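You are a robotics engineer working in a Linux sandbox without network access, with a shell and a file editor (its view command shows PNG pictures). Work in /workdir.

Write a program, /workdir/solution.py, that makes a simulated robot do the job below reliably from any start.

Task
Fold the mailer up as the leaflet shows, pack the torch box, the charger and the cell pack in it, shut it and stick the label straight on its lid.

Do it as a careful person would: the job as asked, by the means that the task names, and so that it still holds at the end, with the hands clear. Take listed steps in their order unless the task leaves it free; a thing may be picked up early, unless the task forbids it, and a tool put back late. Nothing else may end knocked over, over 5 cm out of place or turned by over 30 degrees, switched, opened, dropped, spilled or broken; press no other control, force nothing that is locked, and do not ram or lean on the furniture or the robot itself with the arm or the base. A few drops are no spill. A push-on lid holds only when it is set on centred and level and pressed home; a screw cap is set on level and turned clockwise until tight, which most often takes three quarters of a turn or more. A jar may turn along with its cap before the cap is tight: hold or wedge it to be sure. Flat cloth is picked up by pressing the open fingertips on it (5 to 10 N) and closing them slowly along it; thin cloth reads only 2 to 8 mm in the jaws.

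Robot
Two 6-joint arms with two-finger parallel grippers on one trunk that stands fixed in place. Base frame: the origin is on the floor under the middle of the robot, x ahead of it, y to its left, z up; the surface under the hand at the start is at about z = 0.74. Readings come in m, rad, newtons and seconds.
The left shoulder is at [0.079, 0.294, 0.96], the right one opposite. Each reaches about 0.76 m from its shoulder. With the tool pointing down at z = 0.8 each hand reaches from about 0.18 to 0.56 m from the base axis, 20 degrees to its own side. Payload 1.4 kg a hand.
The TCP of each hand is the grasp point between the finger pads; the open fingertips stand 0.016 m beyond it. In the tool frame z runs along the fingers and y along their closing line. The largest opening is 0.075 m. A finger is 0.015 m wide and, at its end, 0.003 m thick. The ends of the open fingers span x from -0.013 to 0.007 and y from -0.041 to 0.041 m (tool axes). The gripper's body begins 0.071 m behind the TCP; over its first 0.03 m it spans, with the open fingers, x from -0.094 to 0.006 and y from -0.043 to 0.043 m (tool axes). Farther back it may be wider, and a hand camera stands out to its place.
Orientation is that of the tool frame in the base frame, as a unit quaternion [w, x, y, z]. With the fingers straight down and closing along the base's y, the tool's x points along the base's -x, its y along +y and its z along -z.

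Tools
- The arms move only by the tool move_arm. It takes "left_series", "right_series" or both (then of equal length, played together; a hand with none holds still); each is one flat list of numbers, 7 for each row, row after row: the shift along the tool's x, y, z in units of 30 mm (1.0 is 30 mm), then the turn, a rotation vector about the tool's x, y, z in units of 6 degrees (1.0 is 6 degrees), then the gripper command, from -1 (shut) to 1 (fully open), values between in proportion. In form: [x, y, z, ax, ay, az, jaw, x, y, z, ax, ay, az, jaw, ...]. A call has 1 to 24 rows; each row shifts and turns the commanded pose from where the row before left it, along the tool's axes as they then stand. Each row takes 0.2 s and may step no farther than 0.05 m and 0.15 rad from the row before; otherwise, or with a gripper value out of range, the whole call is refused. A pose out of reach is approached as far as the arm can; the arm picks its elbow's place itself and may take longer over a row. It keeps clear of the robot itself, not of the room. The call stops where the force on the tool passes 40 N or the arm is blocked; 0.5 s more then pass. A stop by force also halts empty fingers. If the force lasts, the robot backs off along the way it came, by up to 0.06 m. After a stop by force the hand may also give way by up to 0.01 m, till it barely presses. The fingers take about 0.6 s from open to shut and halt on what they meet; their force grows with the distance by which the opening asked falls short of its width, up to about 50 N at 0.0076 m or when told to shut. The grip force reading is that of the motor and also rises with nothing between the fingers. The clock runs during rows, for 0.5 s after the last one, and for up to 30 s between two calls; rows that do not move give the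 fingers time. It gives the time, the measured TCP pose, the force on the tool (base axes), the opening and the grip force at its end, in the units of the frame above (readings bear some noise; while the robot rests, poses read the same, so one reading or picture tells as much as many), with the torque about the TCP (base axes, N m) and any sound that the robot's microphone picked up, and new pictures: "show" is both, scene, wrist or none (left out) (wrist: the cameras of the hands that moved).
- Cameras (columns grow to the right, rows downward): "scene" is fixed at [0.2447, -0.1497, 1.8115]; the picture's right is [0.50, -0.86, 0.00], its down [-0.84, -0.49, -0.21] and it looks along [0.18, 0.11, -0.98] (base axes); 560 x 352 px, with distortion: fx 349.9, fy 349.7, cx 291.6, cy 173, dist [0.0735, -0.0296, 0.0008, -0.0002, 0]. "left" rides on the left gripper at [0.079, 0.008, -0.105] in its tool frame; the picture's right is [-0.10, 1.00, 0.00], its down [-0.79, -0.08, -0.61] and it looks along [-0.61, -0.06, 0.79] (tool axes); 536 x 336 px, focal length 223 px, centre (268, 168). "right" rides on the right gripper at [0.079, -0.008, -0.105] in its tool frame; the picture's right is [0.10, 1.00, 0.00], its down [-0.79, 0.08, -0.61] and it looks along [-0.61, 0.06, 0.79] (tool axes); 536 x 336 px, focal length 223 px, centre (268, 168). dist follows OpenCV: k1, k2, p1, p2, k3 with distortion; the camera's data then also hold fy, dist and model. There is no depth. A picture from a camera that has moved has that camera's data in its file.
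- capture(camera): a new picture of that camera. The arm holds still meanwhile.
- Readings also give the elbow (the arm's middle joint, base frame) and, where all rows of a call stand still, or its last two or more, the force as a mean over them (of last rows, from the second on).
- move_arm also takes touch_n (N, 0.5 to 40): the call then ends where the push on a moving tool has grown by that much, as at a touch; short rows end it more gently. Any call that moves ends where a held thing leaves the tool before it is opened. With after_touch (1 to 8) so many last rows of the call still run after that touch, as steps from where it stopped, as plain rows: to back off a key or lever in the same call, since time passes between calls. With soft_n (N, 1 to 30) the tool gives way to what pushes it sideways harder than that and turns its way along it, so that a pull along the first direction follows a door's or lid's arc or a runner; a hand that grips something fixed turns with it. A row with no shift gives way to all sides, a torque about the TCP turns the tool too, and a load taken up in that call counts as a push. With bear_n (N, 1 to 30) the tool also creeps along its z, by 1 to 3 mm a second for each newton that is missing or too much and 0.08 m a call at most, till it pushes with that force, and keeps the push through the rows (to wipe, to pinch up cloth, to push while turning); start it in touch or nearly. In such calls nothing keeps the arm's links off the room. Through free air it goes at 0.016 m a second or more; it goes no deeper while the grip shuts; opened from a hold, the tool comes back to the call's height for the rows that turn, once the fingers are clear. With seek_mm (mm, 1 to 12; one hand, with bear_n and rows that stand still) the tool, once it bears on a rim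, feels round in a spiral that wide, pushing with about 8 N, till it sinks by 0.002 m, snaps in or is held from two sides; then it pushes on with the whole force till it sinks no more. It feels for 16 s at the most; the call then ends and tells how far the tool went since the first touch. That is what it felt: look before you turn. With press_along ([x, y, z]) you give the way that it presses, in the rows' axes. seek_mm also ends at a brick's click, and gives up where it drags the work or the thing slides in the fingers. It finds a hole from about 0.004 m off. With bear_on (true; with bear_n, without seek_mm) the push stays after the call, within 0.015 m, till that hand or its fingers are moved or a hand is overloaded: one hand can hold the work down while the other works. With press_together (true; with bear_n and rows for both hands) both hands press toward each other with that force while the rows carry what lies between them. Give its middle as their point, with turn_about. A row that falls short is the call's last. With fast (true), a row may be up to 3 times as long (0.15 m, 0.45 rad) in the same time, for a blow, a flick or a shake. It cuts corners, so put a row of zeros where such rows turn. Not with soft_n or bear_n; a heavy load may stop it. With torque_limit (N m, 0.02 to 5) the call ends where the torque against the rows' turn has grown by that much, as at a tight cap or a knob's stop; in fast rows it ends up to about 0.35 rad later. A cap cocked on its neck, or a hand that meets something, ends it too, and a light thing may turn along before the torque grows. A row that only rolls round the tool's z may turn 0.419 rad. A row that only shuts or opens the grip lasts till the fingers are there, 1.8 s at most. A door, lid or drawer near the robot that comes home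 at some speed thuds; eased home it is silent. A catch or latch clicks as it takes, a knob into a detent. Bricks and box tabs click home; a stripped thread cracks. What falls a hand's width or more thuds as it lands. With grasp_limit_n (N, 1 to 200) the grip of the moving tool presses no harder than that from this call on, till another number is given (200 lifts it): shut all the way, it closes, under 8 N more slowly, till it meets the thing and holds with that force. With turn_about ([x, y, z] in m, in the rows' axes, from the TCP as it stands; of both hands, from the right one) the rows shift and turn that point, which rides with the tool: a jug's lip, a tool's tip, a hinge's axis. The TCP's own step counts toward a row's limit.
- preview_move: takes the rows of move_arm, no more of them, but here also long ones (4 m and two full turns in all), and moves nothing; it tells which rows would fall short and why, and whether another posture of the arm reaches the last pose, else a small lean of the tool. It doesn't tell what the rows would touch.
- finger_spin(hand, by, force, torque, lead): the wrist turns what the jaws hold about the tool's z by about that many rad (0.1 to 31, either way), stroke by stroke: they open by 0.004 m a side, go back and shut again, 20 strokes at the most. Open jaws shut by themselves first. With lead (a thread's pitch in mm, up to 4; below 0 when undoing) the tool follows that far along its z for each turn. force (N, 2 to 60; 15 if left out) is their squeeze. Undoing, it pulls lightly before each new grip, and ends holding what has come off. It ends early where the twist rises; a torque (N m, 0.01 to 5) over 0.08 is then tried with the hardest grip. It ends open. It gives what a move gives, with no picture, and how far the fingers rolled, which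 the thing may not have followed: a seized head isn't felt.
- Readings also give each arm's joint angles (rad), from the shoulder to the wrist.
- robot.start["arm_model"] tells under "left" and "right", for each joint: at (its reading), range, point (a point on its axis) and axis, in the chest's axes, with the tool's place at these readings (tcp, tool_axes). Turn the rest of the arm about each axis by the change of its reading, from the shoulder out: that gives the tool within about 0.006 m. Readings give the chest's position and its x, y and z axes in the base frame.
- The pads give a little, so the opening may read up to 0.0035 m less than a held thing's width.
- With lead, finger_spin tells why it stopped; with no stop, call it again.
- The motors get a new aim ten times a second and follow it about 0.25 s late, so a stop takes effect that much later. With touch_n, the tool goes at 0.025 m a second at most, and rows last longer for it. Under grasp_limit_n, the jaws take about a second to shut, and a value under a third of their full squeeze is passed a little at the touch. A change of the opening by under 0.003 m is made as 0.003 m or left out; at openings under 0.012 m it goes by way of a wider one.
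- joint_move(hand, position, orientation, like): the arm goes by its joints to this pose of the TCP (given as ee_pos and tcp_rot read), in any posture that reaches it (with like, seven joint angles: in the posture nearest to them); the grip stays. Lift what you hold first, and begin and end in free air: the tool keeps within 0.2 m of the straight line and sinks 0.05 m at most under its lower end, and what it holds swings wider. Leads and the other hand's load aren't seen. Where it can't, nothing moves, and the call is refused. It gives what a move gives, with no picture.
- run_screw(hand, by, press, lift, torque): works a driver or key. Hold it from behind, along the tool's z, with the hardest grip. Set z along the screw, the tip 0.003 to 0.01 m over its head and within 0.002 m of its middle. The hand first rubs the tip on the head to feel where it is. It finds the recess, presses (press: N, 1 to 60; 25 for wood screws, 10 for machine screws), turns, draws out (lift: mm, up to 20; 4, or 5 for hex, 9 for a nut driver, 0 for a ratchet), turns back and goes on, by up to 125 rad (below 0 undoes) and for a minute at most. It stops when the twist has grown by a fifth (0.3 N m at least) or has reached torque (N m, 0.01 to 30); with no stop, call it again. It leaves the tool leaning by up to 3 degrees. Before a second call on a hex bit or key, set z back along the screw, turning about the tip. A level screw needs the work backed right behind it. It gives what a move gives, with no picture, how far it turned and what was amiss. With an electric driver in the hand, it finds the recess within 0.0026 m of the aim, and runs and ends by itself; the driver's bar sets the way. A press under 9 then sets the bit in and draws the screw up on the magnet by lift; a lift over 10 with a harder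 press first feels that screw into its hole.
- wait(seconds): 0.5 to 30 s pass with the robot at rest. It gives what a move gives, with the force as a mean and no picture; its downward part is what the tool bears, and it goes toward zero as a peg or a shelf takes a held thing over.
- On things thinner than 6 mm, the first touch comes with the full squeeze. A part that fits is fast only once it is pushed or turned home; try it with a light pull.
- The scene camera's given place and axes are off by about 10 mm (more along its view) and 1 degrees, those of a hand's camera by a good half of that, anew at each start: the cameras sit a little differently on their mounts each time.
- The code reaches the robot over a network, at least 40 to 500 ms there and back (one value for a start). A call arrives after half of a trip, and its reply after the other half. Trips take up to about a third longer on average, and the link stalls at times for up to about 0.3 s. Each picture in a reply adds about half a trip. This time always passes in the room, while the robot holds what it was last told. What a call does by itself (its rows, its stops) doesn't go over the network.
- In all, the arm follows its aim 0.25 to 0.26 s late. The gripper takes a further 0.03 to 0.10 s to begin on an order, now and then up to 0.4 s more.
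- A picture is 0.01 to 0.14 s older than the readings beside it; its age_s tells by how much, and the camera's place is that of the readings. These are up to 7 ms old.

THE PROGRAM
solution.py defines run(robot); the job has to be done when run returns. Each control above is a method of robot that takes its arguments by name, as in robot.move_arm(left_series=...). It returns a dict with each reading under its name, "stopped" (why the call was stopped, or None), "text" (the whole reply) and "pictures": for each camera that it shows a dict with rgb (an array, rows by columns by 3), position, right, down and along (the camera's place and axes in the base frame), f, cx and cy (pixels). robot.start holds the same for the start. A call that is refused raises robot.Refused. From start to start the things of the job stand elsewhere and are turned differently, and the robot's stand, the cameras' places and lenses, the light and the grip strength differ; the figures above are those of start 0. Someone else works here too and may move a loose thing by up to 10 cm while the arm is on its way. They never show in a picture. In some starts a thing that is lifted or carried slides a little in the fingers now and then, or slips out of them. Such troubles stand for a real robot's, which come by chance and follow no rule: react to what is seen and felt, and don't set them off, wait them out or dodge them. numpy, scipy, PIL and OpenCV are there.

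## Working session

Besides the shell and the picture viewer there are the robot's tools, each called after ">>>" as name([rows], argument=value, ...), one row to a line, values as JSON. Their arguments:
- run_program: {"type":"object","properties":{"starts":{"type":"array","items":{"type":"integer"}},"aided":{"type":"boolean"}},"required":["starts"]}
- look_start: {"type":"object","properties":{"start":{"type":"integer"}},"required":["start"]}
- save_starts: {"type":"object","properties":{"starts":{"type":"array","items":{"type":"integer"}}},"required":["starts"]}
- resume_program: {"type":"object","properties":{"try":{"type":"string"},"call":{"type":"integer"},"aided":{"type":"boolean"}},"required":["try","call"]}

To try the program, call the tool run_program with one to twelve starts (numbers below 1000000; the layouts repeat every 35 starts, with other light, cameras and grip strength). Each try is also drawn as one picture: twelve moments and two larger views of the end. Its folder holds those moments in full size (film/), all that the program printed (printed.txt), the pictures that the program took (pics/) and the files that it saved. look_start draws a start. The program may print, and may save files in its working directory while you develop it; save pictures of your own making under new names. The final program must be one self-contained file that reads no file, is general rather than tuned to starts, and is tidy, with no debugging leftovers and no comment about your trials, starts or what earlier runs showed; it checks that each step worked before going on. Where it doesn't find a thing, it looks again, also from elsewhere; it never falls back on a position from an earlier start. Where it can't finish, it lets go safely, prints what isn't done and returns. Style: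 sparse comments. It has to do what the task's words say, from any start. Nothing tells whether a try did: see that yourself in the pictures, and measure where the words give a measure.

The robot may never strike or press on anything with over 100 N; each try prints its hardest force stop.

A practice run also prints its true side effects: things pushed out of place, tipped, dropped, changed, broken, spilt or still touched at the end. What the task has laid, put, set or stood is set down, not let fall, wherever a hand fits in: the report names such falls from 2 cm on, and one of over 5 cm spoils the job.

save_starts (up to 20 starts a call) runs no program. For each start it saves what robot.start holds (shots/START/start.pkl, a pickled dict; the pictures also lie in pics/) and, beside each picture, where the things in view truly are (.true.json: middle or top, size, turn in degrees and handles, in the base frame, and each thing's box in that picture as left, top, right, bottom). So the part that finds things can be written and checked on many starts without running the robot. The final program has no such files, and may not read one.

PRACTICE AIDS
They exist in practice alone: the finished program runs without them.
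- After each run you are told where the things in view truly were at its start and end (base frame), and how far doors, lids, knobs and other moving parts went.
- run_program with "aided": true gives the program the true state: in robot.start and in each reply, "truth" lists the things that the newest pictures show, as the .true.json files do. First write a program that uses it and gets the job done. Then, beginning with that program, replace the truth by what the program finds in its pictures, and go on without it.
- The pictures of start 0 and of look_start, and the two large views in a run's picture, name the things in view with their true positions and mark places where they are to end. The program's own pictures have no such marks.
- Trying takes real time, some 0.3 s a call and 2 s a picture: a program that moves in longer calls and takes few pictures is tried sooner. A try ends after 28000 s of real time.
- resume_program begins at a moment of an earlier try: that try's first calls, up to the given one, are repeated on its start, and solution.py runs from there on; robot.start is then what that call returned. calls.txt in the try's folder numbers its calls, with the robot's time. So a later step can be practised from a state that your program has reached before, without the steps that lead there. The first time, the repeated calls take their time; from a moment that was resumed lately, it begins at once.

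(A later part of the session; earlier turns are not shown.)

```bash
cd /workdir && cat lg.sh ll.sh; cat devh.py; C=170 ./ll.sh 112_start18 "== upright" | head -90
```

```text
#!/bin/bash
# lg.sh RUN FROM [TO] : compact log
grep -vE "site |parking|^  File|^    [a-z~^ ]" runs/$1/log.txt | sed -n "/$2/,/${3:-NEVER}/p" | sed -E 's/ \(1 is at the shoulder\)//; s/; the commanded pose is now the measured one//' | cut -c1-${W:-170}
#!/bin/bash
# ll.sh RUN FROM TO : log without the settled hinges
W=400 ./lg.sh $1 "$2" "$3" | sed -E 's/ e[LR][FB]=(8[5-9]|9[0-4])\b//g; s/ F=(8[7-9]|9[0-2])\b//; s/ [LR]o=(89|90|91)\b//g' | if [ -n "$LID" ]; then sed -E 's/ [LR]i=(9[0-9]|10[0-6])\b//g; s/ [LR]t=(7[4-9]|8[0-9]|90)\b//g; s/ B=(8[8-9]|9[0-2])\b//; s/ [LR][oit][+-][0-9]+//g; s/ e[LR][FB][+-][0-9]+//g'; else cat; fi | cut -c1-${C:-150}


import pickle, time as _time, base64, zlib, traceback
np.set_printoptions(precision=4, suppress=True, linewidth=170)
SHORT={'left inner wall':'Li','left wall top':'Lt','left outer wall':'Lo','right inner wall':'Ri','right wall top':'Rt','right outer wall':'Ro','front wall':'F','back wall':'B','lid':'lid','tuck flap':'tuck','left front ear':'eLF','right front ear':'eRF','left back ear':'eLB','right back ear':'eRB','left lid wing':'wL','right lid wing':'wR'}
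RESUME = None
BUDGET = 1700
LOG = open('log.txt', 'w', buffering=1)
REC = open('looks.pkl', 'wb')
class Spy:
    def __init__(s, robot):
        s.r, s.n, s.Refused, s.start, s.truth, s.known, s.time = robot, 0, robot.Refused, robot.start, {}, {}, 0
        s.keep(robot.start)
    def keep(s, r):
        if 'truth' in r:
            s.truth = {t['name']: t for t in (r['truth']['things'] if isinstance(r['truth'], dict) else r['truth'])}
            s.known.update(s.truth)
        s.time = r.get('time', s.time)
        t = [l for l in r['text'].split('\n') if any(k in l for k in ('stopped', 'reach', 'sound', 'heard', 'short by'))]
        if t: print('   ! #%d' % s.n, ' / '.join(t).replace('out of reach, approached as far as the arm can', '')[:200], file=LOG)
        return r
    def __getattr__(s, name):
        def call(**k):
            s.n += 1
            if s.time > BUDGET: raise Done('budget')
            return s.keep(getattr(s.r, name)(**k))
        return call
def true_state(j, known=False):
    t = j.robot.known if known else j.robot.truth
    m = t.get('mailer')
    angle = {v: t['mailer ' + k]['now'] for k, v in SHORT.items() if 'mailer ' + k in t}
    if not m: return None, angle
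    angle['floor'] = m['tilt']
    return flat(*m['centre'][:2], rad(m['yaw'])) @ frame(-EY * 0.0615 * (1 - np.cos(rad(m['tilt'])))), angle
def true_thing(j, name):
    t = j.robot.known.get('label' if name == 'feeder' else name)
    return t and flat(*t['centre'][:2], rad(t['yaw'])) @ frame(EY * 0.0235 * (name == 'feeder'))
def fmt(a):
    if isinstance(a, (float, np.floating)): return '%.4g' % a
    if isinstance(a, np.ndarray) and a.shape == (4, 4): return '(%.0f %.0f %.0f)' % (*a[:2, 3] * 1000, deg(heading(a)))
    if isinstance(a, np.ndarray): return '[' + ' '.join('%.3g' % v for v in a.ravel()) + ']'
    return str(a)
def say(j, *a, quiet=False):
    if quiet: return print(*map(fmt, a[1:]), end='; ', file=LOG)
    out = []
    for h in HANDS:
        if h in [x for x in a if isinstance(x, str)] and j.M is not None:
            out.append('tip %.0f %.0f %.0f' % tuple(apply(inv(j.M) @ j.pose(h), TIP) * 1000) + ' F %.0f %.0f %.0f' % tuple(j.M[:3, :3].T @ j.force(h)) + ' w%.1f' % (j.width(h) * 1000))
    M, angle = true_state(j)
    s = ' '.join('%s=%.0f' % kv for kv in angle.items() if abs(kv[1]) > 1.5)
    if s == getattr(say, 'last', None): s = '='
    else: say.last = s
    print('#%d' % j.robot.n, *[fmt(x)[:1] if isinstance(x, str) and x in HANDS else fmt(x) for x in a], *out, '|', s, fmt(M) if M is not None else '', file=LOG)
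Rig.say = say
def record(j, kind, cameras, **more):
    shots = []
    for c in cameras:
        p = j.picture(c); got = []
        keep = Shot.__init__
        Shot.__init__ = lambda self, picture, *a: got.extend(a)
        j.shot(c); Shot.__init__ = keep
        shots.append((c, {**p, 'rgb': cv2.imencode('.png', np.asarray(p['rgb']))[1]}, *got))
    pickle.dump(dict(kind=kind, call=j.robot.n, shots=shots, truth=dict(j.robot.truth), known=dict(j.robot.known), M=j.M, angle=dict(j.angle), things=dict(j.things), poses={h: j.pose(h) for h in HANDS}, **more), REC); REC.flush()
Rig.record = record
def checkpoint(j, name):
    state = {k: v for k, v in vars(j).items() if k not in ('robot', 'last', 'pictures')}
    pickle.dump((name, j.robot.n, state, j.robot.known), open('ck_%s.pkl' % name, 'wb'))
    print('== %s #%d t=%.0f real=%.0f cpu=%.0f' % (name, j.robot.n, j.robot.time, _time.time() - T0, _time.process_time()), file=LOG)
T0 = _time.time()

TRUE_LOOK = False
CALIBS = {}
def start_key(j): return tuple(np.round(np.r_[j.robot.start['pictures']['scene']['position'], j.robot.start['left_ee_pos'][:2]], 2).tolist())
def recall(j):
    j.key, j.gauge = start_key(j), None
    if j.key in CALIBS:
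        j.flaws, j.tweak = CALIBS[j.key]; j.cmd = {h: j.pose(h) for h in HANDS}; j.find_blank()
        return True
def gauge(j):
    if getattr(j, 'gauge', None) is None:
        M = true_state(j, True)[0]
        j.gauge = np.eye(4) if M is None else j.M @ inv(M)
        pickle.dump((j.key, (j.flaws, j.tweak)), open('calib.pkl', 'wb'))
    return j.gauge
def off(j, name, P):
    Q = true_thing(j, name)
    if Q is None: return ''
    D = inv(gauge(j) @ Q) @ P
    return 'off %.0f %.0f %.0f' % (*D[:2, 3] * 1000, (deg(heading(D)) + 90) % 180 - 90)
def true_place(j, name):
    M, P = true_state(j, True)[0], true_thing(j, name)
    return '' if M is None or P is None else fmt(inv(M) @ P) + ' z%.0f' % (j.robot.known[name]['centre'][2] * 1000 - 740)
def judge(j, fit, lead, n):
    M, angle = true_state(j)
    text = 'q%.2f' % fit.quality + (' lead %.0f/%d' % (lead, n) if n > 1 else '')
    if M is not None:
        D = inv(gauge(j) @ M) @ j.M
        text += ' dM %.0f %.0f %.1f' % (*D[:2, 3] * 1000, deg(heading(D)))
    text += ''.join(' %s%+.0f' % (k, j.angle[k] - v) for k, v in angle.items() if abs(j.angle[k] - v) > 4)
    print('   look #%d' % j.robot.n, text, file=LOG)
    if TRUE_LOOK:
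        fixed = [k for k, v in angle.items() if abs(j.angle[k] - v) > 18]
        if M is not None and spread(gauge(j) @ M, j.M) > 0.012: j.M, fit.quality = gauge(j) @ M, 1; fixed.append('M')
        j.angle.update({k: angle[k] for k in fixed if k in angle})
        if fixed: print('   OVERRIDE', *fixed, file=LOG)
STOP_AT = None
class Done(BaseException): pass
def mark(j, name):
    j.say(name); checkpoint(j, name)
    if name == STOP_AT: raise Done(name)
for _f in (recall, off, true_place, judge, mark): setattr(Rig, _f.__name__, _f)
def guarded(work):
    try: work()
    except Done: pass
    except Exception as e:
        print(traceback.format_exc(limit=-3), file=LOG); print('ENDED', repr(e))
def resumed(robot):
    cks = [pickle.loads(zlib.decompress(base64.b64decode(r))) for r in RESUME]
    where = robot.capture(camera='scene')['pictures']['scene']['position']
    name, n, state, known = min(cks, key=lambda c: norm(np.array(c[2]['key'][:3]) - where)); n += 1
    j = Job.__new__(Job); vars(j).update(state); j.robot = Spy(robot); j.robot.n = n; j.robot.known = {**known, **j.robot.known}; j.note(robot.start)
    return j
def label_state(j):
    t, M = j.robot.known.get('label', {}), true_state(j, True)[0]
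    if not t: return ''
    c = apply(gauge(j), t['centre'])
    return 'label in tool %s on box %s tilt %s z %s feeder %s' % (fmt(apply(inv(j.pose('right')), c) * 1000), fmt(inv(M) @ flat(*t['centre'][:2], rad(t['yaw']))), t['tilt'], t['foot_top_z'], j.robot.known.get('label feeder', {}).get('centre'))
Rig.label_state = label_state
def hinge_z(j):
    t = j.robot.truth.get('mailer back wall'); m = j.robot.truth.get('mailer')
    P = inv(j.M) @ j.pose('right')
    return 'lean %.0f' % deg(np.arctan2(P[1, 2], -P[2, 2])) + (' floorz %.0f' % (m['foot_top_z'][1] * 1000 - 743) if m else '')
Rig.hinge_z = hinge_z
Rig.variant = (6, 3, 40)
== upright #275 t=492 real=1268 cpu=64
#278 eased l tip -121 27 129 F 0 2 -0 w0.0 | F=74 B=92 wL=-2 (426 20 -95)
#281 tilted l tip -263 17 12 F 1 -1 2 w0.0 | Ro=6 F=74 B=92 floor=6 (423 21 -93)
#282 in l tip -207 16 10 F -1 1 -1 w0.0 | Ro=6 B=92 floor=6 (423 21 -93)
   look #286 q0.56 lead 47/3 dM -0 1 -0.8 eRF-5
#286 up l tip -162 24 64 F -1 -0 1 w69.9 | Li=5 Lt=6 Lo=60 B=92 wL=-2 (423 22 -93)
#287 borne r tip 94 29 14 F 1 0 14 w2.4 | Li=5 Lt=5 Lo=60 B=92 wL=-2 (423 22 -93)
#288 ease 0.003086 r tip 93 31 18 F 1 1 4 w2.4 | Li=4 Lt=5 Lo=60 Ro=2 B=92 wL=-2 floor=2 (423 22 -93)
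#289 62 70 0 l tip -124 20 68 F -1 1 0 w69.9 | Li=4 Lt=5 Lo=82 wL=-2 (423 22 -93)
#290 62 70 0 l tip -82 15 72 F -4 -2 2 w69.9 | Li=14 Lt=30 Ro=2 eRF=95 wL=-4 floor=2 (422 22 -93)
#291 45 62 0 l tip -74 9 56 F -4 -0 2 w61.8 | Li=15 Lt=59 eLF=100 eRB=95 wL=-3 (418 17 -90)
#292 25 55 -0.9609 l tip -69 11 45 F -4 -0 4 w55.2 | Li=62 Lt=44 eLF=96 eLB=96 eRB=95 wL=-2 (418 17 -91)
#293 10 48 -1.58 l tip -70 16 36 F -2 -3 10 w48.0 | Li=92 Lt=32 eLB=98 wL=-2 (419 16 -91)
#294 0 38 -1.016 l tip -70 25 33 F -7 -7 16 w41.1 | Li=106 Lt=26 wL=-2 (425 14 -94)
#295 0 38 0.9509 l tip -71 25 33 F -5 -6 16 w40.2 | Li=108 Lt=27 wL=-2 (425 14 -94)
#296 0 38 2.78 l tip -71 24 31 F -4 -6 19 w39.9 | = (425 14 -94)
#297 0 27 4.449 l tip -76 26 32 F 1 -3 17 w37.2 | Li=111 Lt=27 wL=-3 (425 14 -94)
#298 0 27 6.453 l tip -76 25 30 F -1 -7 19 w35.4 | Li=111 Lt=28 wL=-3 (425 14 -94)
#299 0 27 8.185 l tip -78 24 30 F -2 -6 20 w32.1 | Li=113 Lt=31 wL=-3 (425 14 -94)
#301 pinch 25 l tip -89 30 33 F -1 -2 5 w20.7 | Li=116 Lt=43 wL=-2 (429 16 -97)
#302 pinch 35 l tip -92 30 32 F -1 -2 7 w10.2 | Li=124 Lt=50 wL=-3 (430 16 -97)
#303 palm 8 l tip -94 30 30 F -1 -6 13 w9.6 | Li=122 Lt=56 wL=-2 (430 17 -97)
#304 palm 16 l tip -95 29 18 F 1 2 11 w9.0 | Li=120 Lt=60 wL=-2 (430 17 -97)
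#306 palm 22 l tip -96 27 15 F 1 1 18 w9.0 | Li=119 Lt=61 wL=-2 (430 17 -97)
   ! #307 stopped in row 8 (left hand): the arm was blocked
#308 palm 27 l tip -95 32 21 F -0 1 2 w9.0 | Li=118 Lt=62 wL=-2 (430 17 -97)
#309 borne r tip 96 27 14 F -1 4 11 w2.7 | = (430 17 -97)
#310 ease 0.002741 r tip 95 30 17 F 3 -1 4 w2.7 | Li=118 Lt=62 wL=-2 (430 17 -97)
#311 again l tip -92 18 13 F 3 3 10 w32.1 | Li=104 Lt=60 (428 16 -95)
#312 pinch 25 l tip -93 19 16 F -0 2 2 w9.0 | Li=116 Lt=64 B=91 (426 16 -94)
#313 palm 8 l tip -94 17 14 F -0 0 14 w8.7 | Li=115 Lt=65 B=91 (426 16 -94)
#314 palm 16 l tip -94 15 12 F -0 1 21 w8.7 | = (426 16 -94)
#316 palm 22 l tip -96 11 7 F 0 1 25 w8.7 | = (426 16 -94)
#317 palm 27 l tip -97 10 4 F -0 2 29 w8.7 | Li=114 Lt=66 B=91 (426 16 -94)
#318 borne r tip 96 28 14 F 1 -1 14 w2.7 | = (426 16 -94)
#319 ease 0.003029 r tip 95 30 17 F 0 -1 5 w2.7 | = (426 16 -94)
#321 again l tip -93 16 12 F 1 3 13 w31.8 | Li=97 Lt=67 B=91 (426 18 -94)
#322 pinch 25 l tip -95 17 16 F 0 1 1 w8.7 | Li=112 Lt=68 B=91 (425 18 -94)
#323 palm 8 l tip -96 16 14 F -0 -2 13 w8.7 | = (425 18 -94)
#324 palm 16 l tip -96 15 12 F 0 -2 21 w8.7 | = (425 18 -94)
#326 palm 22 l tip -98 9 6 F 0 0 26 w8.7 | = (425 18 -94)
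#327 palm 27 l tip -98 8 4 F -0 1 30 w8.7 | = (425 18 -94)
#328 borne r tip 94 27 14 F -0 0 13 w2.7 | Li=112 Lt=68 B=91 (425 18 -94)
#329 ease 0.002954 r tip 93 30 17 F 1 -2 5 w2.7 | Li=112 Lt=68 B=91 (425 18 -94)
#331 again l tip -93 15 12 F 2 4 10 w31.8 | Li=98 Lt=65 (426 19 -94)
#332 pinch 25 l tip -95 17 16 F -0 -1 0 w8.7 | Li=113 Lt=67 B=91 (425 19 -94)
#333 palm 8 l tip -96 15 14 F -0 -1 15 w8.7 | Li=113 Lt=67 B=91 (425 19 -94)
#334 palm 16 l tip -96 15 12 F -2 -3 23 w8.7 | Li=112 Lt=67 B=91 (425 19 -94)
#336 palm 22 l tip -99 10 8 F 1 -1 26 w8.7 | Li=112 Lt=68 B=91 (425 19 -94)
#337 palm 27 l tip -99 8 4 F -1 1 29 w8.7 | = (425 19 -94)
#338 borne r tip 93 27 14 F 0 -0 13 w2.7 | = (425 19 -94)
#339 ease 0.002606 r tip 92 29 17 F 1 -1 4 w2.7 | = (425 19 -94)
#341 again l tip -95 13 12 F 0 2 12 w31.8 | Li=98 Lt=67 (425 20 -94)
#342 pinch 25 l tip -97 15 15 F -0 1 4 w8.7 | Li=112 Lt=68 B=91 (424 20 -94)
#343 palm 8 l tip -97 14 13 F -1 -1 13 w8.7 | = (424 20 -94)
#344 palm 16 l tip -97 13 12 F -3 -1 23 w8.7 | = (424 20 -94)
#346 palm 22 l tip -100 8 6 F -2 -1 25 w8.7 | = (424 20 -94)
#347 palm 27 l tip -100 6 4 F -2 0 31 w8.7 | Li=111 Lt=69 B=91 (424 20 -94)
#348 borne r tip 92 26 14 F 1 0 12 w2.7 | = (424 20 -94)
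#349 ease 0.002746 r tip 91 28 17 F 1 -1 5 w2.7 | = (424 20 -94)
#351 again l tip -94 13 12 F 0 1 14 w31.5 | Li=96 Lt=66 B=91 (424 21 -94)
   look #356 q0.60 lead 3/3 dM 1 0 0.7 Lo-4 eLF+7
#356 locked 0 | Li=71 Lt=38 Lo=59 eLF=84 wL=-2 (424 21 -94)
#359 eased l tip -118 30 137 F 1 3 0 w0.0 | Li=72 Lt=38 B=91 wL=-2 (429 23 -96)
#362 tilted l tip -211 16 118 F 1 -1 1 w0.0 | Li=72 Lt=38 Lo=52 Ro=6 B=91 floor=6 (428 23 -96)
#363 in l tip -171 18 82 F -2 0 1 w0.0 | = (428 23 -96)
   look #367 q0.45 dM 1 -2 2.2 eLF+7
#367 up l tip -158 12 61 F -0 -0 2 w70.2 | Li=72 Lt=38 Lo=52 eLF=84 wL=-2 (427 23 -96)
#368 borne r tip 95 28 14 F 1 2 12 w2.7 | Li=72 Lt=38 Lo=52 eLF=84 wL=-2 (427 23 -96)
#369 ease 0.002886 r tip 94 30 17 F 1 -0 5 w2.7 | Li=72 Lt=38 Lo=52 eLF=84 wL=-2 (427 23 -96)
#370 62 70 0 l tip -119 17 68 F -0 1 0 w70.2 | = (427 23 -96)
#371 62 70 0 l tip -84 14 69 F -6 -1 3 w70.5 | Li=66 Lt=35 eLF=95 wL=-2 (425 24 -95)
#372 45 62 0 l tip -78 6 50 F -3 2 1 w62.1 | Li=66 Lt=35 B=90 eLF=95 wL=-2 (421 23 -93)
#373 25 55 -1.978 l tip -74 6 41 F -5 -3 5 w53.7 | Li=90 Lt=23 B=90 wL=-2 (421 23 -93)
#374 10 48 -3.297 l tip -69 23 42 F -7 -7 11 w51.0 | Li=98 Lt=18 B=90 wL=-2 (430 19 -97)
#375 10 48 -1.557 l tip -69 23 41 F -5 -4 12 w51.0 | Li=99 Lt=17 B=90 wL=-2 (430 19 -97)
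#376 10 48 0.05648 l tip -69 22 41 F -6 -3 13 w50.7 | Li=100 Lt=17 B=90 wL=-2 (430 19 -97)
#377 0 38 1.621 l tip -67 30 39 F -6 -9 20 w50.7 | Li=103 Lt=16 B=90 eRF=82 wL=-2 (435 18 -99)
#378 0 38 4.552 l tip -68 30 37 F -7 -10 22 w50.7 | Li=104 Lt=16 B=90 eRF=82 wL=-2 (435 18 -99)
#379 0 38 7.259 l tip -68 29 35 F -5 -7 23 w50.4 | = (435 18 -99)
#380 0 27 9 l tip -71 30 35 F -3 -5 21 w50.1 | Li=104 Lt=17 B=90 eRF=82 wL=-2 (435 18 -99)
#381 0 27 9 l tip -71 30 35 F -2 -5 21 w50.1 | = (435 18 -99)
#382 0 27 9 l tip -71 30 35 F -3 -4 22 w49.8 | Li=104 Lt=18 B=90 eRF=82 wL=-2 (435 18 -99)
#384 pinch 25 l tip -83 35 39 F -3 -4 5 w43.8 | Li=109 Lt=20 B=90 eRF=82 eRB=84 wL=-2 (437 18 -100)
#385 pinch 35 l tip -85 35 38 F -5 -7 6 w39.3 | Li=111 Lt=22 B=90 eRF=82 eRB=84 wL=-2 (437 18 -100)
#386 pinch 48 l tip -86 35 38 F -4 -5 6 w33.3 | Li=113 Lt=26 B=91 eRF=82 eRB=84 wL=-2 (437 18 -101)
#387 pinch 48 l tip -89 35 38 F -5 -4 7 w28.5 | Li=114 Lt=31 eRF=82 eRB=84 wL=-2 (437 18 -101)
#388 pinch 48 l tip -90 35 38 F -6 -6 6 w24.0 | Li=116 Lt=36 eRF=82 eRB=84 wL=-2 (437 18 -101)
#389 borne r tip 97 29 14 F 1 3 10 w2.7 | Li=119 Lt=46 eRF=82 eRB=83 wL=-3 (438 17 -100)
#390 ease 0.002856 r tip 97 32 17 F 0 1 4 w2.7 | Li=124 Lt=53 eRF=82 eRB=84 wL=-2 (438 15 -100)
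```

```bash
cd /workdir && cat eyes.py card.py
```

```text
CAMERAS = ('scene', 'left', 'right')
FLAW_MEAN = vec(*[0] * 9, 0.009, -0.011, 0, *[0] * 6)
FLAW_DOUBT = vec(*[0.03] * 6, *[0.003] * 3, *[0.008] * 3, *[0.007] * 3, *[0.012] * 3)
LABEL_OFFSET = 0.0235
LABEL_ON_FEEDER = frame([0, -LABEL_OFFSET, 0.075])
PLAN_STEP = 0.004
PLAN = np.mgrid[0.05:1.0:PLAN_STEP, -0.7:0.75:PLAN_STEP].transpose(1, 2, 0)


def untwist(T):
    return np.r_[T[:3, 3], rotvec(T[:3, :3])]


class Eyes(Room):
    """Calibrates the arms and cameras on the flat blank, and finds things."""

    def __init__(self, robot):
        super().__init__(robot)
        self.cast = {c: colour_cast(self.picture(c)) for c in CAMERAS}
        self.mount = {h: inv(self.reading(h)) @ pose_of(self.picture(h)) for h in HANDS}
        self.tweak = {c: np.zeros(6) for c in CAMERAS}
        self.bare, self.foot, self.mirages, self.holder = np.zeros(PLAN.shape[:2], bool), 0.7, [], None

    def picture(self, camera):
        if camera not in self.pictures:
            self.pictures[camera] = self.robot.capture(camera=camera)['pictures'][camera]
        return self.pictures[camera]

    def eye(self, camera, given):
        """Where a camera truly is."""
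        if camera in HANDS:
            given = self.truly(camera, given @ inv(self.mount[camera])) @ self.mount[camera]
        return given @ twist(self.tweak[camera])

    def shot(self, camera):
        arms = []
        for h in HANDS:
            balls = body(h, self.pose(h), self.width(h))
            upper = [[*(shoulder(h) + s * (balls[-1, :3] - shoulder(h))), 0.045] for s in np.linspace(0, 1, 6)]
            arms += [*balls[:2 * len(FINGER_BALLS)]] if h == camera else [*balls, *upper]
        picture = self.picture(camera)
        return Shot(picture, self.eye(camera, pose_of(picture)), self.cast[camera], arms)

    def plan_view(self, shot, image, outside=0):
        """A picture laid out on the table's grid."""
        X = np.dstack([PLAN, np.full(PLAN.shape[:2], TABLE)])
        return shot.sample(image, np.where(apply(inv(shot.T), X)[..., 2:] > 0.02, shot.project(X), -9), outside)

    def find_blank(self):
        """Searches the whole table for the flat blank."""
        shot = self.shot('scene')
        votes = self.plan_view(shot, shot.votes)
        offers = []
        for yaw in rad(np.arange(0, 360, 5)):
            mask = np.zeros((161, 161), np.float32)
            for outline in OUTLINES:
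                cv2.fillConvexPoly(mask, np.int32(np.round(outline @ rot(EZ * yaw)[1::-1, :2].T / PLAN_STEP + 80)), 1)
            _, score, _, (j, i) = cv2.minMaxLoc(cv2.filter2D(votes, -1, mask, borderType=cv2.BORDER_CONSTANT))
            offers.append((score / mask.sum(), *PLAN[i, j], yaw))
        score, *place = max(offers)
        fit = Fit([shot], flat(*place), {}, np.r_[0.003, 0.003, 0.02, np.zeros(len(NAMES) + 6)]).solve()
        self.say('blank', score, fit.found, fit.quality)  #d
        if score < 0.3:
            raise Stuck('the flat mailer is not in view')
        self.M, self.angle = fit.mailer()

    def find_leaflet(self):
        shot = self.shot('scene')
        light = self.plan_view(shot, shot.light * (1 - shot.arms))
        level = np.median(light[(light > 0) & (np.abs(PLAN - [0.55, 0.1]) < [0.12, 0.5]).all(-1)])
        bright = np.uint8((light > 1.3 * level) & (np.abs(PLAN - [0.72, 0.08]) < [0.15, 0.45]).all(-1))
        bright = cv2.morphologyEx(cv2.morphologyEx(bright, cv2.MORPH_OPEN, np.ones((2, 2))), cv2.MORPH_CLOSE, np.ones((5, 5)))
        n, labels, stats, _ = cv2.connectedComponentsWithStats(bright)
        boards = [k for k in range(1, n) if stats[k, cv2.CC_STAT_WIDTH] * PLAN_STEP > 0.25]
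        if boards:
            board = labels == max(boards, key=lambda k: stats[k, cv2.CC_STAT_AREA])
            self.foot = np.percentile(PLAN[board.argmax(0)[board.any(0)], 0, 0], 25)
        self.things['leaflet'] = flat(self.foot + SIZE['leaflet'][0] / 2, 0, 0)

    def tour(self, hand, seed, count=12):
        """Poses that show the blank to a hand's camera and differ in all joints."""
        rng = np.random.default_rng(seed)
        corners, offers = apply(self.M, CORNERS.reshape(-1, 3)), []
        for _ in range(20000):
            place = rng.uniform([0.27, -0.15, 0.85], [0.52, 0.45, 0.98]) * [1, SIDE[hand], 1]
            T = frame(place, ori(-SIDE[hand] * rng.uniform(-40, 110), rng.uniform(-10, 55), rng.uniform(-60, 60)))
            eye = T @ self.mount[hand]
            c = apply(inv(eye), corners)
            if (eye[0, 3] > 0.22 and (np.abs(c[:, :2]) < c[:, 2:] * [1.1, 0.7]).all(1).mean() > 0.5
                    and self.reach(hand, T) > 0.035 and self.room(hand, [T], 0.075)[0] > 0.02):
                offers.append((ik(hand, T)[0] * [2, 2, 2, 1, 1, 0.7], T))
                if len(offers) == 150:
                    break
        chosen = offers[:1]
        while len(chosen) < min(count, len(offers)):
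            chosen.append(max(offers, key=lambda a: min(norm(a[0] - b[0]) for b in chosen)))
        q = chosen[0][0]
        while chosen:
            q, T = chosen.pop(int(np.argmin([norm(a[0] - q) for a in chosen])))
            yield T

    def sight(self, hand, T):
        """Measures where a hand's camera is, against the blank."""
        self.travel(hand, T, 0.075, exact=False)
        shot = self.shot(hand)
        fit = Fit([shot], self.M, {}, np.r_[np.zeros(Fit.SIZE), [0.02] * 3, [0.06] * 3]).solve()
        self.say('sight', fit.found, fit.quality, quiet=True)  #d
        if fit.quality < 0.68 or fit.found < 50:
            return []
        scatter = np.linalg.inv(fit.H[-6:, -6:] + 100 * np.eye(6)) + np.diag([0.0008 ** 2] * 3 + [0.003 ** 2] * 3)
        return [(hand, pose_of(self.picture(hand)), shot.T @ twist(fit.x[-6:]), np.linalg.cholesky(np.linalg.inv(scatter)).T)]

    def calibrate(self):
        views = []
        for seed in range(5):
            for hand in HANDS:
                if sum(view[0] == hand for view in views) < 9:
                    for T in self.tour(hand, seed):
                        views += self.sight(hand, T)
                    self.stand_off(hand)
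                    before = self.M
                    self.find_blank()
                    if spread(before, self.M) > 0.003:
                        views = []
                    else:
                        self.M = before
            if all(sum(view[0] == hand for view in views) >= 9 for hand in HANDS):
                break
        else:
            raise Stuck('the hand cameras do not see the blank well enough')

        def misfit(z):
            for hand, part in zip(HANDS, z[3:].reshape(2, 18)):
                flaws = FLAW_MEAN * np.where(np.arange(18) == 9, SIDE[hand], 1) + FLAW_DOUBT * part
                self.flaws[hand], self.tweak[hand] = flaws[:12], flaws[12:]
            D = self.M @ flat(*z[:3] * 0.03, 0) @ inv(self.M)
            return np.concatenate([W @ untwist(inv(D @ T) @ self.eye(hand, given)) for hand, given, T, W in views] + [z])
        z = least_squares(misfit, least_squares(misfit, np.zeros(39), max_nfev=3).x, loss='soft_l1', f_scale=2, ftol=1e-3).x
        misfit(z)
        self.say('calibrated', len(views), misfit(z)[:-39].std(), *[deg(self.flaws[h][:6]) for h in HANDS])  #d
        self.M = self.M @ flat(*z[:3] * 0.03, 0)
        self.cmd = {h: self.pose(h) for h in HANDS}
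        self.tweak['scene'] = Fit([self.shot('scene')], self.M, {}, np.r_[np.zeros(Fit.SIZE), [0.01] * 3, [0.017] * 3]).solve().x[-6:]

    def note_table(self):
        """Adds what the scene picture shows of the bare table."""
        shot = self.shot('scene')
        light, hue = self.plan_view(shot, shot.soft.mean(2) * (1 - shot.arms)), self.plan_view(shot, shot.hue)
        level = np.median(light[(light > 0) & (np.abs(PLAN - [0.5, 0]) < [0.15, 0.45]).all(-1)])
        shade = np.log(np.maximum(light, 1) / level)
        even = cv2.morphologyEx(shade, cv2.MORPH_GRADIENT, np.ones((3, 3))) < 0.16
        self.bare |= even & (np.abs(shade) < 0.4) & (np.abs(hue) < 0.16) | (self.plan_view(shot, shot.card) > 0.5)

    def spot(self, name, cameras, within=1):
        """Where the pictures of this moment show a thing, if they do, within some way of where it was."""
        offers = []
        for camera in cameras:
            shot = self.shot(camera)
            for misfit, P in sightings(shot, *(('label', TABLE + 0.075) if name == 'feeder' else (name, TABLE)), self.foot - 0.006):
                if name == 'feeder':
                    P = flat(*P[:2, 3], (heading(P) + np.pi / 4) % (np.pi / 2) - 0.75 * np.pi) @ frame(EY * LABEL_OFFSET)
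                if name != 'feeder' and block_gap(vec([*P[:2, 3], TABLE + 0.01, 0]), self.things['feeder'], SIZE['feeder'])[0] < 0:
                    continue
                away = norm(P[:2, 3] - self.things[name][:2, 3]) if name in self.things else 0.05
                doubts = sum(k == name and norm(P[:2, 3] - p) < 0.04 for k, p in self.mirages)
                if away < within and misfit < np.interp(away, [0.02, 0.04, 0.14, 0.2], [0.0045, 0.0028, 0.0028, 0.002]):
                    offers.append((misfit + 0.01 * min(away, 0.3) + 0.002 * norm(shot.T[:3, 3] - P[:3, 3]) + 0.002 * doubts, P))
        return min(offers, key=lambda o: o[0])[1] if offers else None

    def stand_off(self, hand):
        if hand != self.holder and not len(self.load[hand]) and spread(self.cmd[hand], aside(hand)) > 0.01:
            self.travel(hand, aside(hand), exact=False)

    def find(self, name):
        """Looks for a thing, from other places too if need be."""
        side = 1 if name in ('torch box', 'charger') else -1
        if name in self.things:
            side = np.sign(self.things[name][1, 3])
        views = [(y, turn) for way in (side, -side) for y, turn in way * vec([0.36, 0], [0.12, 30], [0.4, -40], [0.02, -20])]
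        for k, (y, turn) in enumerate([(0, 0)] + views):
            hand = 'left' if y > 0 else 'right'
            if y and hand != self.holder and not len(self.load[hand]):
                if abs(y) < 0.2:
                    self.stand_off(OTHER[hand])
                self.travel(hand, frame([0.33, y, 0.96], ori(turn, 10)), 0.075, exact=False)
            P = self.spot(name, ('scene', hand) if y else CAMERAS, 0.15 if k < 2 else 1)
            if P is not None:
                self.say('found', name, P, self.off(name, P))  #d
                self.things[name] = P
                self.wall = min(self.wall, P[1, 3] - 0.11)
                return P
            self.record('miss', CAMERAS, name=name)  #d
        raise Stuck(f'the {name} is nowhere to be seen')

    def survey(self):
        for hand in HANDS:
            self.stand_off(hand)
        self.find_blank()
        self.find_leaflet()
        if not self.recall():  #d
            self.calibrate()  #D
        gauge(self)  #d
        self.find_leaflet()
        self.note_table()
        self.travel('left', frame([0.22, 0.54, 0.98], ori(50)), exact=False)
        self.travel('right', frame([0.33, -0.05, 0.96], ori(30)), exact=False)
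        self.note_table()
        self.record('survey', CAMERAS)  #d
        for name in ('feeder',) + ITEMS:
            self.find(name)
        self.level = TABLE + 0.005
        for hand in (R, L):
            self.stand_off(hand)

    def search(self, shot, angles):
        """Where the scene picture best shows the mailer, within some 0.15 m and 55 degrees of where it was."""
        middle, offers = shot.project(self.M[:3, 3]), []
        near = np.uint8(norm(np.indices(shot.light.shape)[::-1].T - middle, axis=-1).T < 50)
        for yaw in rad(np.arange(-54, 55, 6)):
            mask = np.zeros((241, 241), np.float32)
            for px in shot.project(corners_of(self.M @ flat(0, 0, yaw, 0), angles)):
                cv2.fillConvexPoly(mask, np.int32(np.round(px - middle + 120)), 1)
            _, score, _, px = cv2.minMaxLoc(cv2.filter2D(shot.votes, -1, mask, borderType=cv2.BORDER_CONSTANT), near)
            offers.append((score - 20 * abs(yaw), *shot.ground(px, TABLE)[0, :2], heading(self.M) + yaw))
        return flat(*max(offers)[1:])

    def look(self, cameras=CAMERAS, shift=6, spare=None, otherwise=None, **expected):
        """Fits the mailer to new pictures, and tells how well. It may have shifted by some mm; hinges are expected at
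        (angle, doubt) degrees, but may have stayed or lie `otherwise`. In doubt, the hand `spare` gets out of the view."""
        shots = [self.shot(camera) for camera in cameras]
        hoped = {**self.angle, **{name: angle for name, (angle, _) in expected.items()}}
        if otherwise is None:
            otherwise = {name: self.angle[name] for name in expected if abs(self.angle[name] - hoped[name]) > 22}
        guesses = [({**hoped, **{k: hoped[k] + share * (v - hoped[k]) for k, v in otherwise.items()}}, odds)
                   for share, odds in ((0, 1.5), (1, 0), (0.5, -1.5))[:3 if otherwise else 1]]
        hinges = [rad(expected[name][1] if name in expected else 3 * (abs(hoped[name]) > 3)) for name in NAMES]
        eyes = [[0.0005] * 3 + [0.001] * 3 if shot.far else [0.0015] * 3 + [0.006] * 3 for shot in shots]
        self.record('look', cameras, shift=shift, expected=expected, otherwise=otherwise)  #d

        def fitted(M, angles, shift):
            return Fit(shots, M, angles, np.r_[vec(1, 1, 7) * shift / 1000, hinges, np.ravel(eyes)]).solve()
        fits = [(fitted(self.M, angles, shift), odds) for angles, odds in guesses]
        if max(fit.quality for fit, _ in fits) < 0.42:
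            fits += [(fitted(self.search(shots[0], angles), angles, 8), odds - 4) for angles, odds in guesses[:2]]
        grids = [shot.grid(np.array([corners_of(*fit.mailer()) for fit, _ in fits])) for shot in shots]
        (top, best), *others = sorted(((fit.merit(grids) + odds, fit) for fit, odds in fits), key=lambda f: -f[0])
        M, angles = best.mailer()
        lead = min([top - merit for merit, fit in others if any(abs(fit.mailer()[1][k] - angles[k]) > 15 for k in otherwise)] + [99])
        if spare and (lead < 4 or best.quality < 0.42):
            self.say('in doubt', lead)  #d
            self.stand_off(spare)
            return self.look(CAMERAS, shift, None, otherwise, **expected)
        self.M, self.angle = M, angles
        self.judge(best, lead, len(fits))  #d
        if self.holder and best.quality > 0.5:
            self.grip = inv(self.M) @ self.pose(self.holder)
        return best.quality


# The mailer: panel -> (parent, hinge point, way out from the hinge, outline), flat, in mm; u is right, v toward the lid.
def box(u0, u1, v0, v1):
    return [(u0, v0), (u1, v0), (u1, v1), (u0, v1)]


def blank():
    panels = {'floor': (None, (0, 61.5), (0, -1), box(-98.3, 98.3, -61.5, 61.5)),
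              'F': ('floor', (0, -61.5), (0, -1), box(-95, 95, -123.5, -61.5)),
              'B': ('floor', (0, 61.5), (0, 1), box(-95, 95, 61.5, 124.2)),
              'lid': ('B', (0, 124.2), (0, 1), box(-87, 87, 124.2, 244)),
              'tuck': ('lid', (0, 244), (0, 1), [(82, 244), (82, 283), (76, 295), (64, 302),
                                                 (-64, 302), (-76, 295), (-82, 283), (-82, 244)])}
    ear = vec([95, 65], [148, 65], [151, 68], [151, 107], [127, 120.5], [95, 123])
    wing = vec([87, 127], [100, 131], [112, 140], [125, 156], [140, 179], [140, 221], [87, 239])
    for s, n in ((-1, 'L'), (1, 'R')):
        for name, parent, outline in ((n + 'o', 'floor', box(98.3, 161.4, -62.5, 62.5)),
                                      (n + 't', n + 'o', box(161.4, 168.1, -60, 60)),
                                      (n + 'i', n + 't', [(168.1, -59), (228.5, -56.5), (228.5, 56.5), (168.1, 59)]),
                                      (f'e{n}B', 'B', ear), (f'e{n}F', 'F', ear * [1, -1]), ('w' + n, 'lid', wing)):
            outline = np.array(outline, float)
            panels[name] = (parent, (s * outline[0, 0], 0), (s, 0), outline * [s, 1])
    return {k: (p, vec(*h, 1.5) / 1000, np.cross(vec(*d, 0), EZ), np.c_[o, np.full(len(o), 1.5)] / 1000)
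            for k, (p, h, d, o) in panels.items()}


PANELS = blank()
NAMES = list(PANELS)


def fold(angles):
    """Each panel's motion from the flat blank, for hinge angles in degrees."""
    out = {None: np.eye(4)}
    for name, (parent, point, axis, _) in PANELS.items():
        out[name] = out[parent] @ about(point, axis * rad(angles.get(name, 0)))
    del out[None]
    return out


def frames(M, angles):
    return M @ np.array(list(fold(angles).values()))


CORNERS = np.array([o[np.linspace(0, len(o) - 0.01, 8).astype(int)] for *_, o in PANELS.values()])
OUTLINES = CORNERS[..., :2]


def corners_of(M, angles):
    return np.array([apply(T, corners) for T, corners in zip(frames(M, angles), CORNERS)])


def card_gap(balls, M, angles):
    """The room between each ball and each panel."""
    back = np.linalg.inv(frames(M, angles))
    p = np.einsum('kij,...j->...ki', back[:, :3, :3], balls[..., :3]) + back[:, :3, 3]
    edge = np.roll(OUTLINES, -1, 1) - OUTLINES
    d = p[..., None, :2] - OUTLINES
    along = np.clip((d * edge).sum(-1) / ((edge * edge).sum(-1) + 1e-12), 0, 1)
    side = edge[..., 0] * d[..., 1] - edge[..., 1] * d[..., 0]
    outside = (side > 0).any(-1) & (side < 0).any(-1)
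    beside = norm(d - along[..., None] * edge, axis=-1).min(-1) * outside
    return np.hypot(beside, p[..., 2] - 0.0015) - 0.0015 - balls[..., 3:]


def block_gap(balls, P, size):
    """The room between each ball and a block that stands at P."""
    p = np.abs(apply(inv(P), balls[..., :3]) - EZ * size[2] / 2) - np.array(size) / 2
    return norm(np.maximum(p, 0), axis=-1) + np.minimum(p[..., :2].max(-1), 0) * (p[..., 2] < 0) - balls[..., 3]
```

```bash
cd /workdir && W=230 ./lg.sh 112_start18 "== ears" "#312" | cut -c1-210
```

```text
== ears #257 t=462 real=1164 cpu=61
   look #264 q0.89 dM -0 0 0.3 eLF-4
#264 carried (424 21 -96) l tip -65 -61 34 F -0 -1 1 w2.7 | F=89 B=41 eLF=90 eRF=90 eLB=90 eRB=91 (426 19 -95)
#269 ear held 0 r lean -2 floorz 1 tip 93 55 36 F 0 0 0 w2.4 | F=89 B=41 eLF=90 eRF=90 eRB=90 (426 19 -95)
#270 swung r lean 53 floorz 1 tip 93 30 17 F -1 1 8 w2.4 | F=90 B=92 eLF=90 eRF=90 eLB=90 eRB=90 (426 20 -95)
   look #274 q0.73 lead 45/3 dM -1 1 0.0 eLF-4
#274 palm r lean 52 floorz 1 tip 96 29 14 F 1 -1 14 w2.4 | = (426 20 -95)
#275 upright | F=74 B=92 eLF=90 eRF=90 eLB=90 eRB=90 wL=14 (426 20 -95)
== upright #275 t=492 real=1268 cpu=64
#278 eased l tip -121 27 129 F 0 2 -0 w0.0 | F=74 B=92 eLF=90 eRF=90 eLB=90 eRB=90 wL=-2 (426 20 -95)
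#281 tilted l tip -263 17 12 F 1 -1 2 w0.0 | Ro=6 F=74 B=92 eRF=90 eRB=90 floor=6 (423 21 -93)
#282 in l tip -207 16 10 F -1 1 -1 w0.0 | Ro=6 B=92 eRF=90 eRB=90 floor=6 (423 21 -93)
   look #286 q0.56 lead 47/3 dM -0 1 -0.8 eRF-5
#286 up l tip -162 24 64 F -1 -0 1 w69.9 | Li=5 Lt=6 Lo=60 B=92 eRF=92 eLB=90 eRB=91 wL=-2 (423 22 -93)
#287 borne r tip 94 29 14 F 1 0 14 w2.4 | Li=5 Lt=5 Lo=60 B=92 eRF=92 eLB=90 eRB=91 wL=-2 (423 22 -93)
#288 ease 0.003086 r tip 93 31 18 F 1 1 4 w2.4 | Li=4 Lt=5 Lo=60 Ro=2 B=92 eRF=92 eLB=90 eRB=91 wL=-2 floor=2 (423 22 -93)
#289 62 70 0 l tip -124 20 68 F -1 1 0 w69.9 | Li=4 Lt=5 Lo=82 eLF=90 eRF=92 eLB=90 eRB=91 wL=-2 (423 22 -93)
#290 62 70 0 l tip -82 15 72 F -4 -2 2 w69.9 | Li=14 Lt=30 Lo=90 Ro=2 eLF=93 eRF=95 eLB=93 eRB=93 wL=-4 floor=2 (422 22 -93)
#291 45 62 0 l tip -74 9 56 F -4 -0 2 w61.8 | Li=15 Lt=59 Lo=90 eLF=100 eRF=93 eLB=94 eRB=95 wL=-3 (418 17 -90)
#292 25 55 -0.9609 l tip -69 11 45 F -4 -0 4 w55.2 | Li=62 Lt=44 Lo=90 eLF=96 eRF=93 eLB=96 eRB=95 wL=-2 (418 17 -91)
#293 10 48 -1.58 l tip -70 16 36 F -2 -3 10 w48.0 | Li=92 Lt=32 Lo=91 eLF=93 eRF=92 eLB=98 eRB=94 wL=-2 (419 16 -91)
#294 0 38 -1.016 l tip -70 25 33 F -7 -7 16 w41.1 | Li=106 Lt=26 Lo=90 eLF=91 eRF=90 eLB=94 eRB=93 wL=-2 (425 14 -94)
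#295 0 38 0.9509 l tip -71 25 33 F -5 -6 16 w40.2 | Li=108 Lt=27 Lo=89 eLF=89 eRF=90 eLB=90 eRB=92 wL=-2 (425 14 -94)
#296 0 38 2.78 l tip -71 24 31 F -4 -6 19 w39.9 | = (425 14 -94)
#297 0 27 4.449 l tip -76 26 32 F 1 -3 17 w37.2 | Li=111 Lt=27 Lo=90 eLF=89 eRF=90 eLB=90 eRB=92 wL=-3 (425 14 -94)
#298 0 27 6.453 l tip -76 25 30 F -1 -7 19 w35.4 | Li=111 Lt=28 Lo=89 eLF=89 eRF=90 eLB=90 eRB=92 wL=-3 (425 14 -94)
#299 0 27 8.185 l tip -78 24 30 F -2 -6 20 w32.1 | Li=113 Lt=31 Lo=90 eLF=89 eRF=90 eLB=90 eRB=92 wL=-3 (425 14 -94)
#301 pinch 25 l tip -89 30 33 F -1 -2 5 w20.7 | Li=116 Lt=43 Lo=90 eLF=90 eRF=90 eLB=90 eRB=89 wL=-2 (429 16 -97)
#302 pinch 35 l tip -92 30 32 F -1 -2 7 w10.2 | Li=124 Lt=50 Lo=90 eLF=90 eRF=90 eLB=90 eRB=89 wL=-3 (430 16 -97)
#303 palm 8 l tip -94 30 30 F -1 -6 13 w9.6 | Li=122 Lt=56 Lo=90 eLF=90 eRF=90 eLB=90 eRB=89 wL=-2 (430 17 -97)
#304 palm 16 l tip -95 29 18 F 1 2 11 w9.0 | Li=120 Lt=60 Lo=90 eLF=90 eRF=90 eLB=90 eRB=89 wL=-2 (430 17 -97)
#306 palm 22 l tip -96 27 15 F 1 1 18 w9.0 | Li=119 Lt=61 Lo=90 eLF=90 eRF=90 eLB=90 eRB=88 wL=-2 (430 17 -97)
   ! #307 stopped in row 8 (left hand): the arm was blocked
#308 palm 27 l tip -95 32 21 F -0 1 2 w9.0 | Li=118 Lt=62 Lo=90 eLF=90 eRF=90 eLB=90 eRB=88 wL=-2 (430 17 -97)
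#309 borne r tip 96 27 14 F -1 4 11 w2.7 | = (430 17 -97)
#310 ease 0.002741 r tip 95 30 17 F 3 -1 4 w2.7 | Li=118 Lt=62 Lo=90 eLF=90 eRF=89 eLB=90 eRB=88 wL=-2 (430 17 -97)
#311 again l tip -92 18 13 F 3 3 10 w32.1 | Li=104 Lt=60 Lo=89 eLF=89 eRF=89 eLB=90 eRB=89 (428 16 -95)
#312 pinch 25 l tip -93 19 16 F -0 2 2 w9.0 | Li=116 Lt=64 Lo=90 B=91 eLF=90 eRF=89 eLB=90 eRB=90 (426 16 -94)
```

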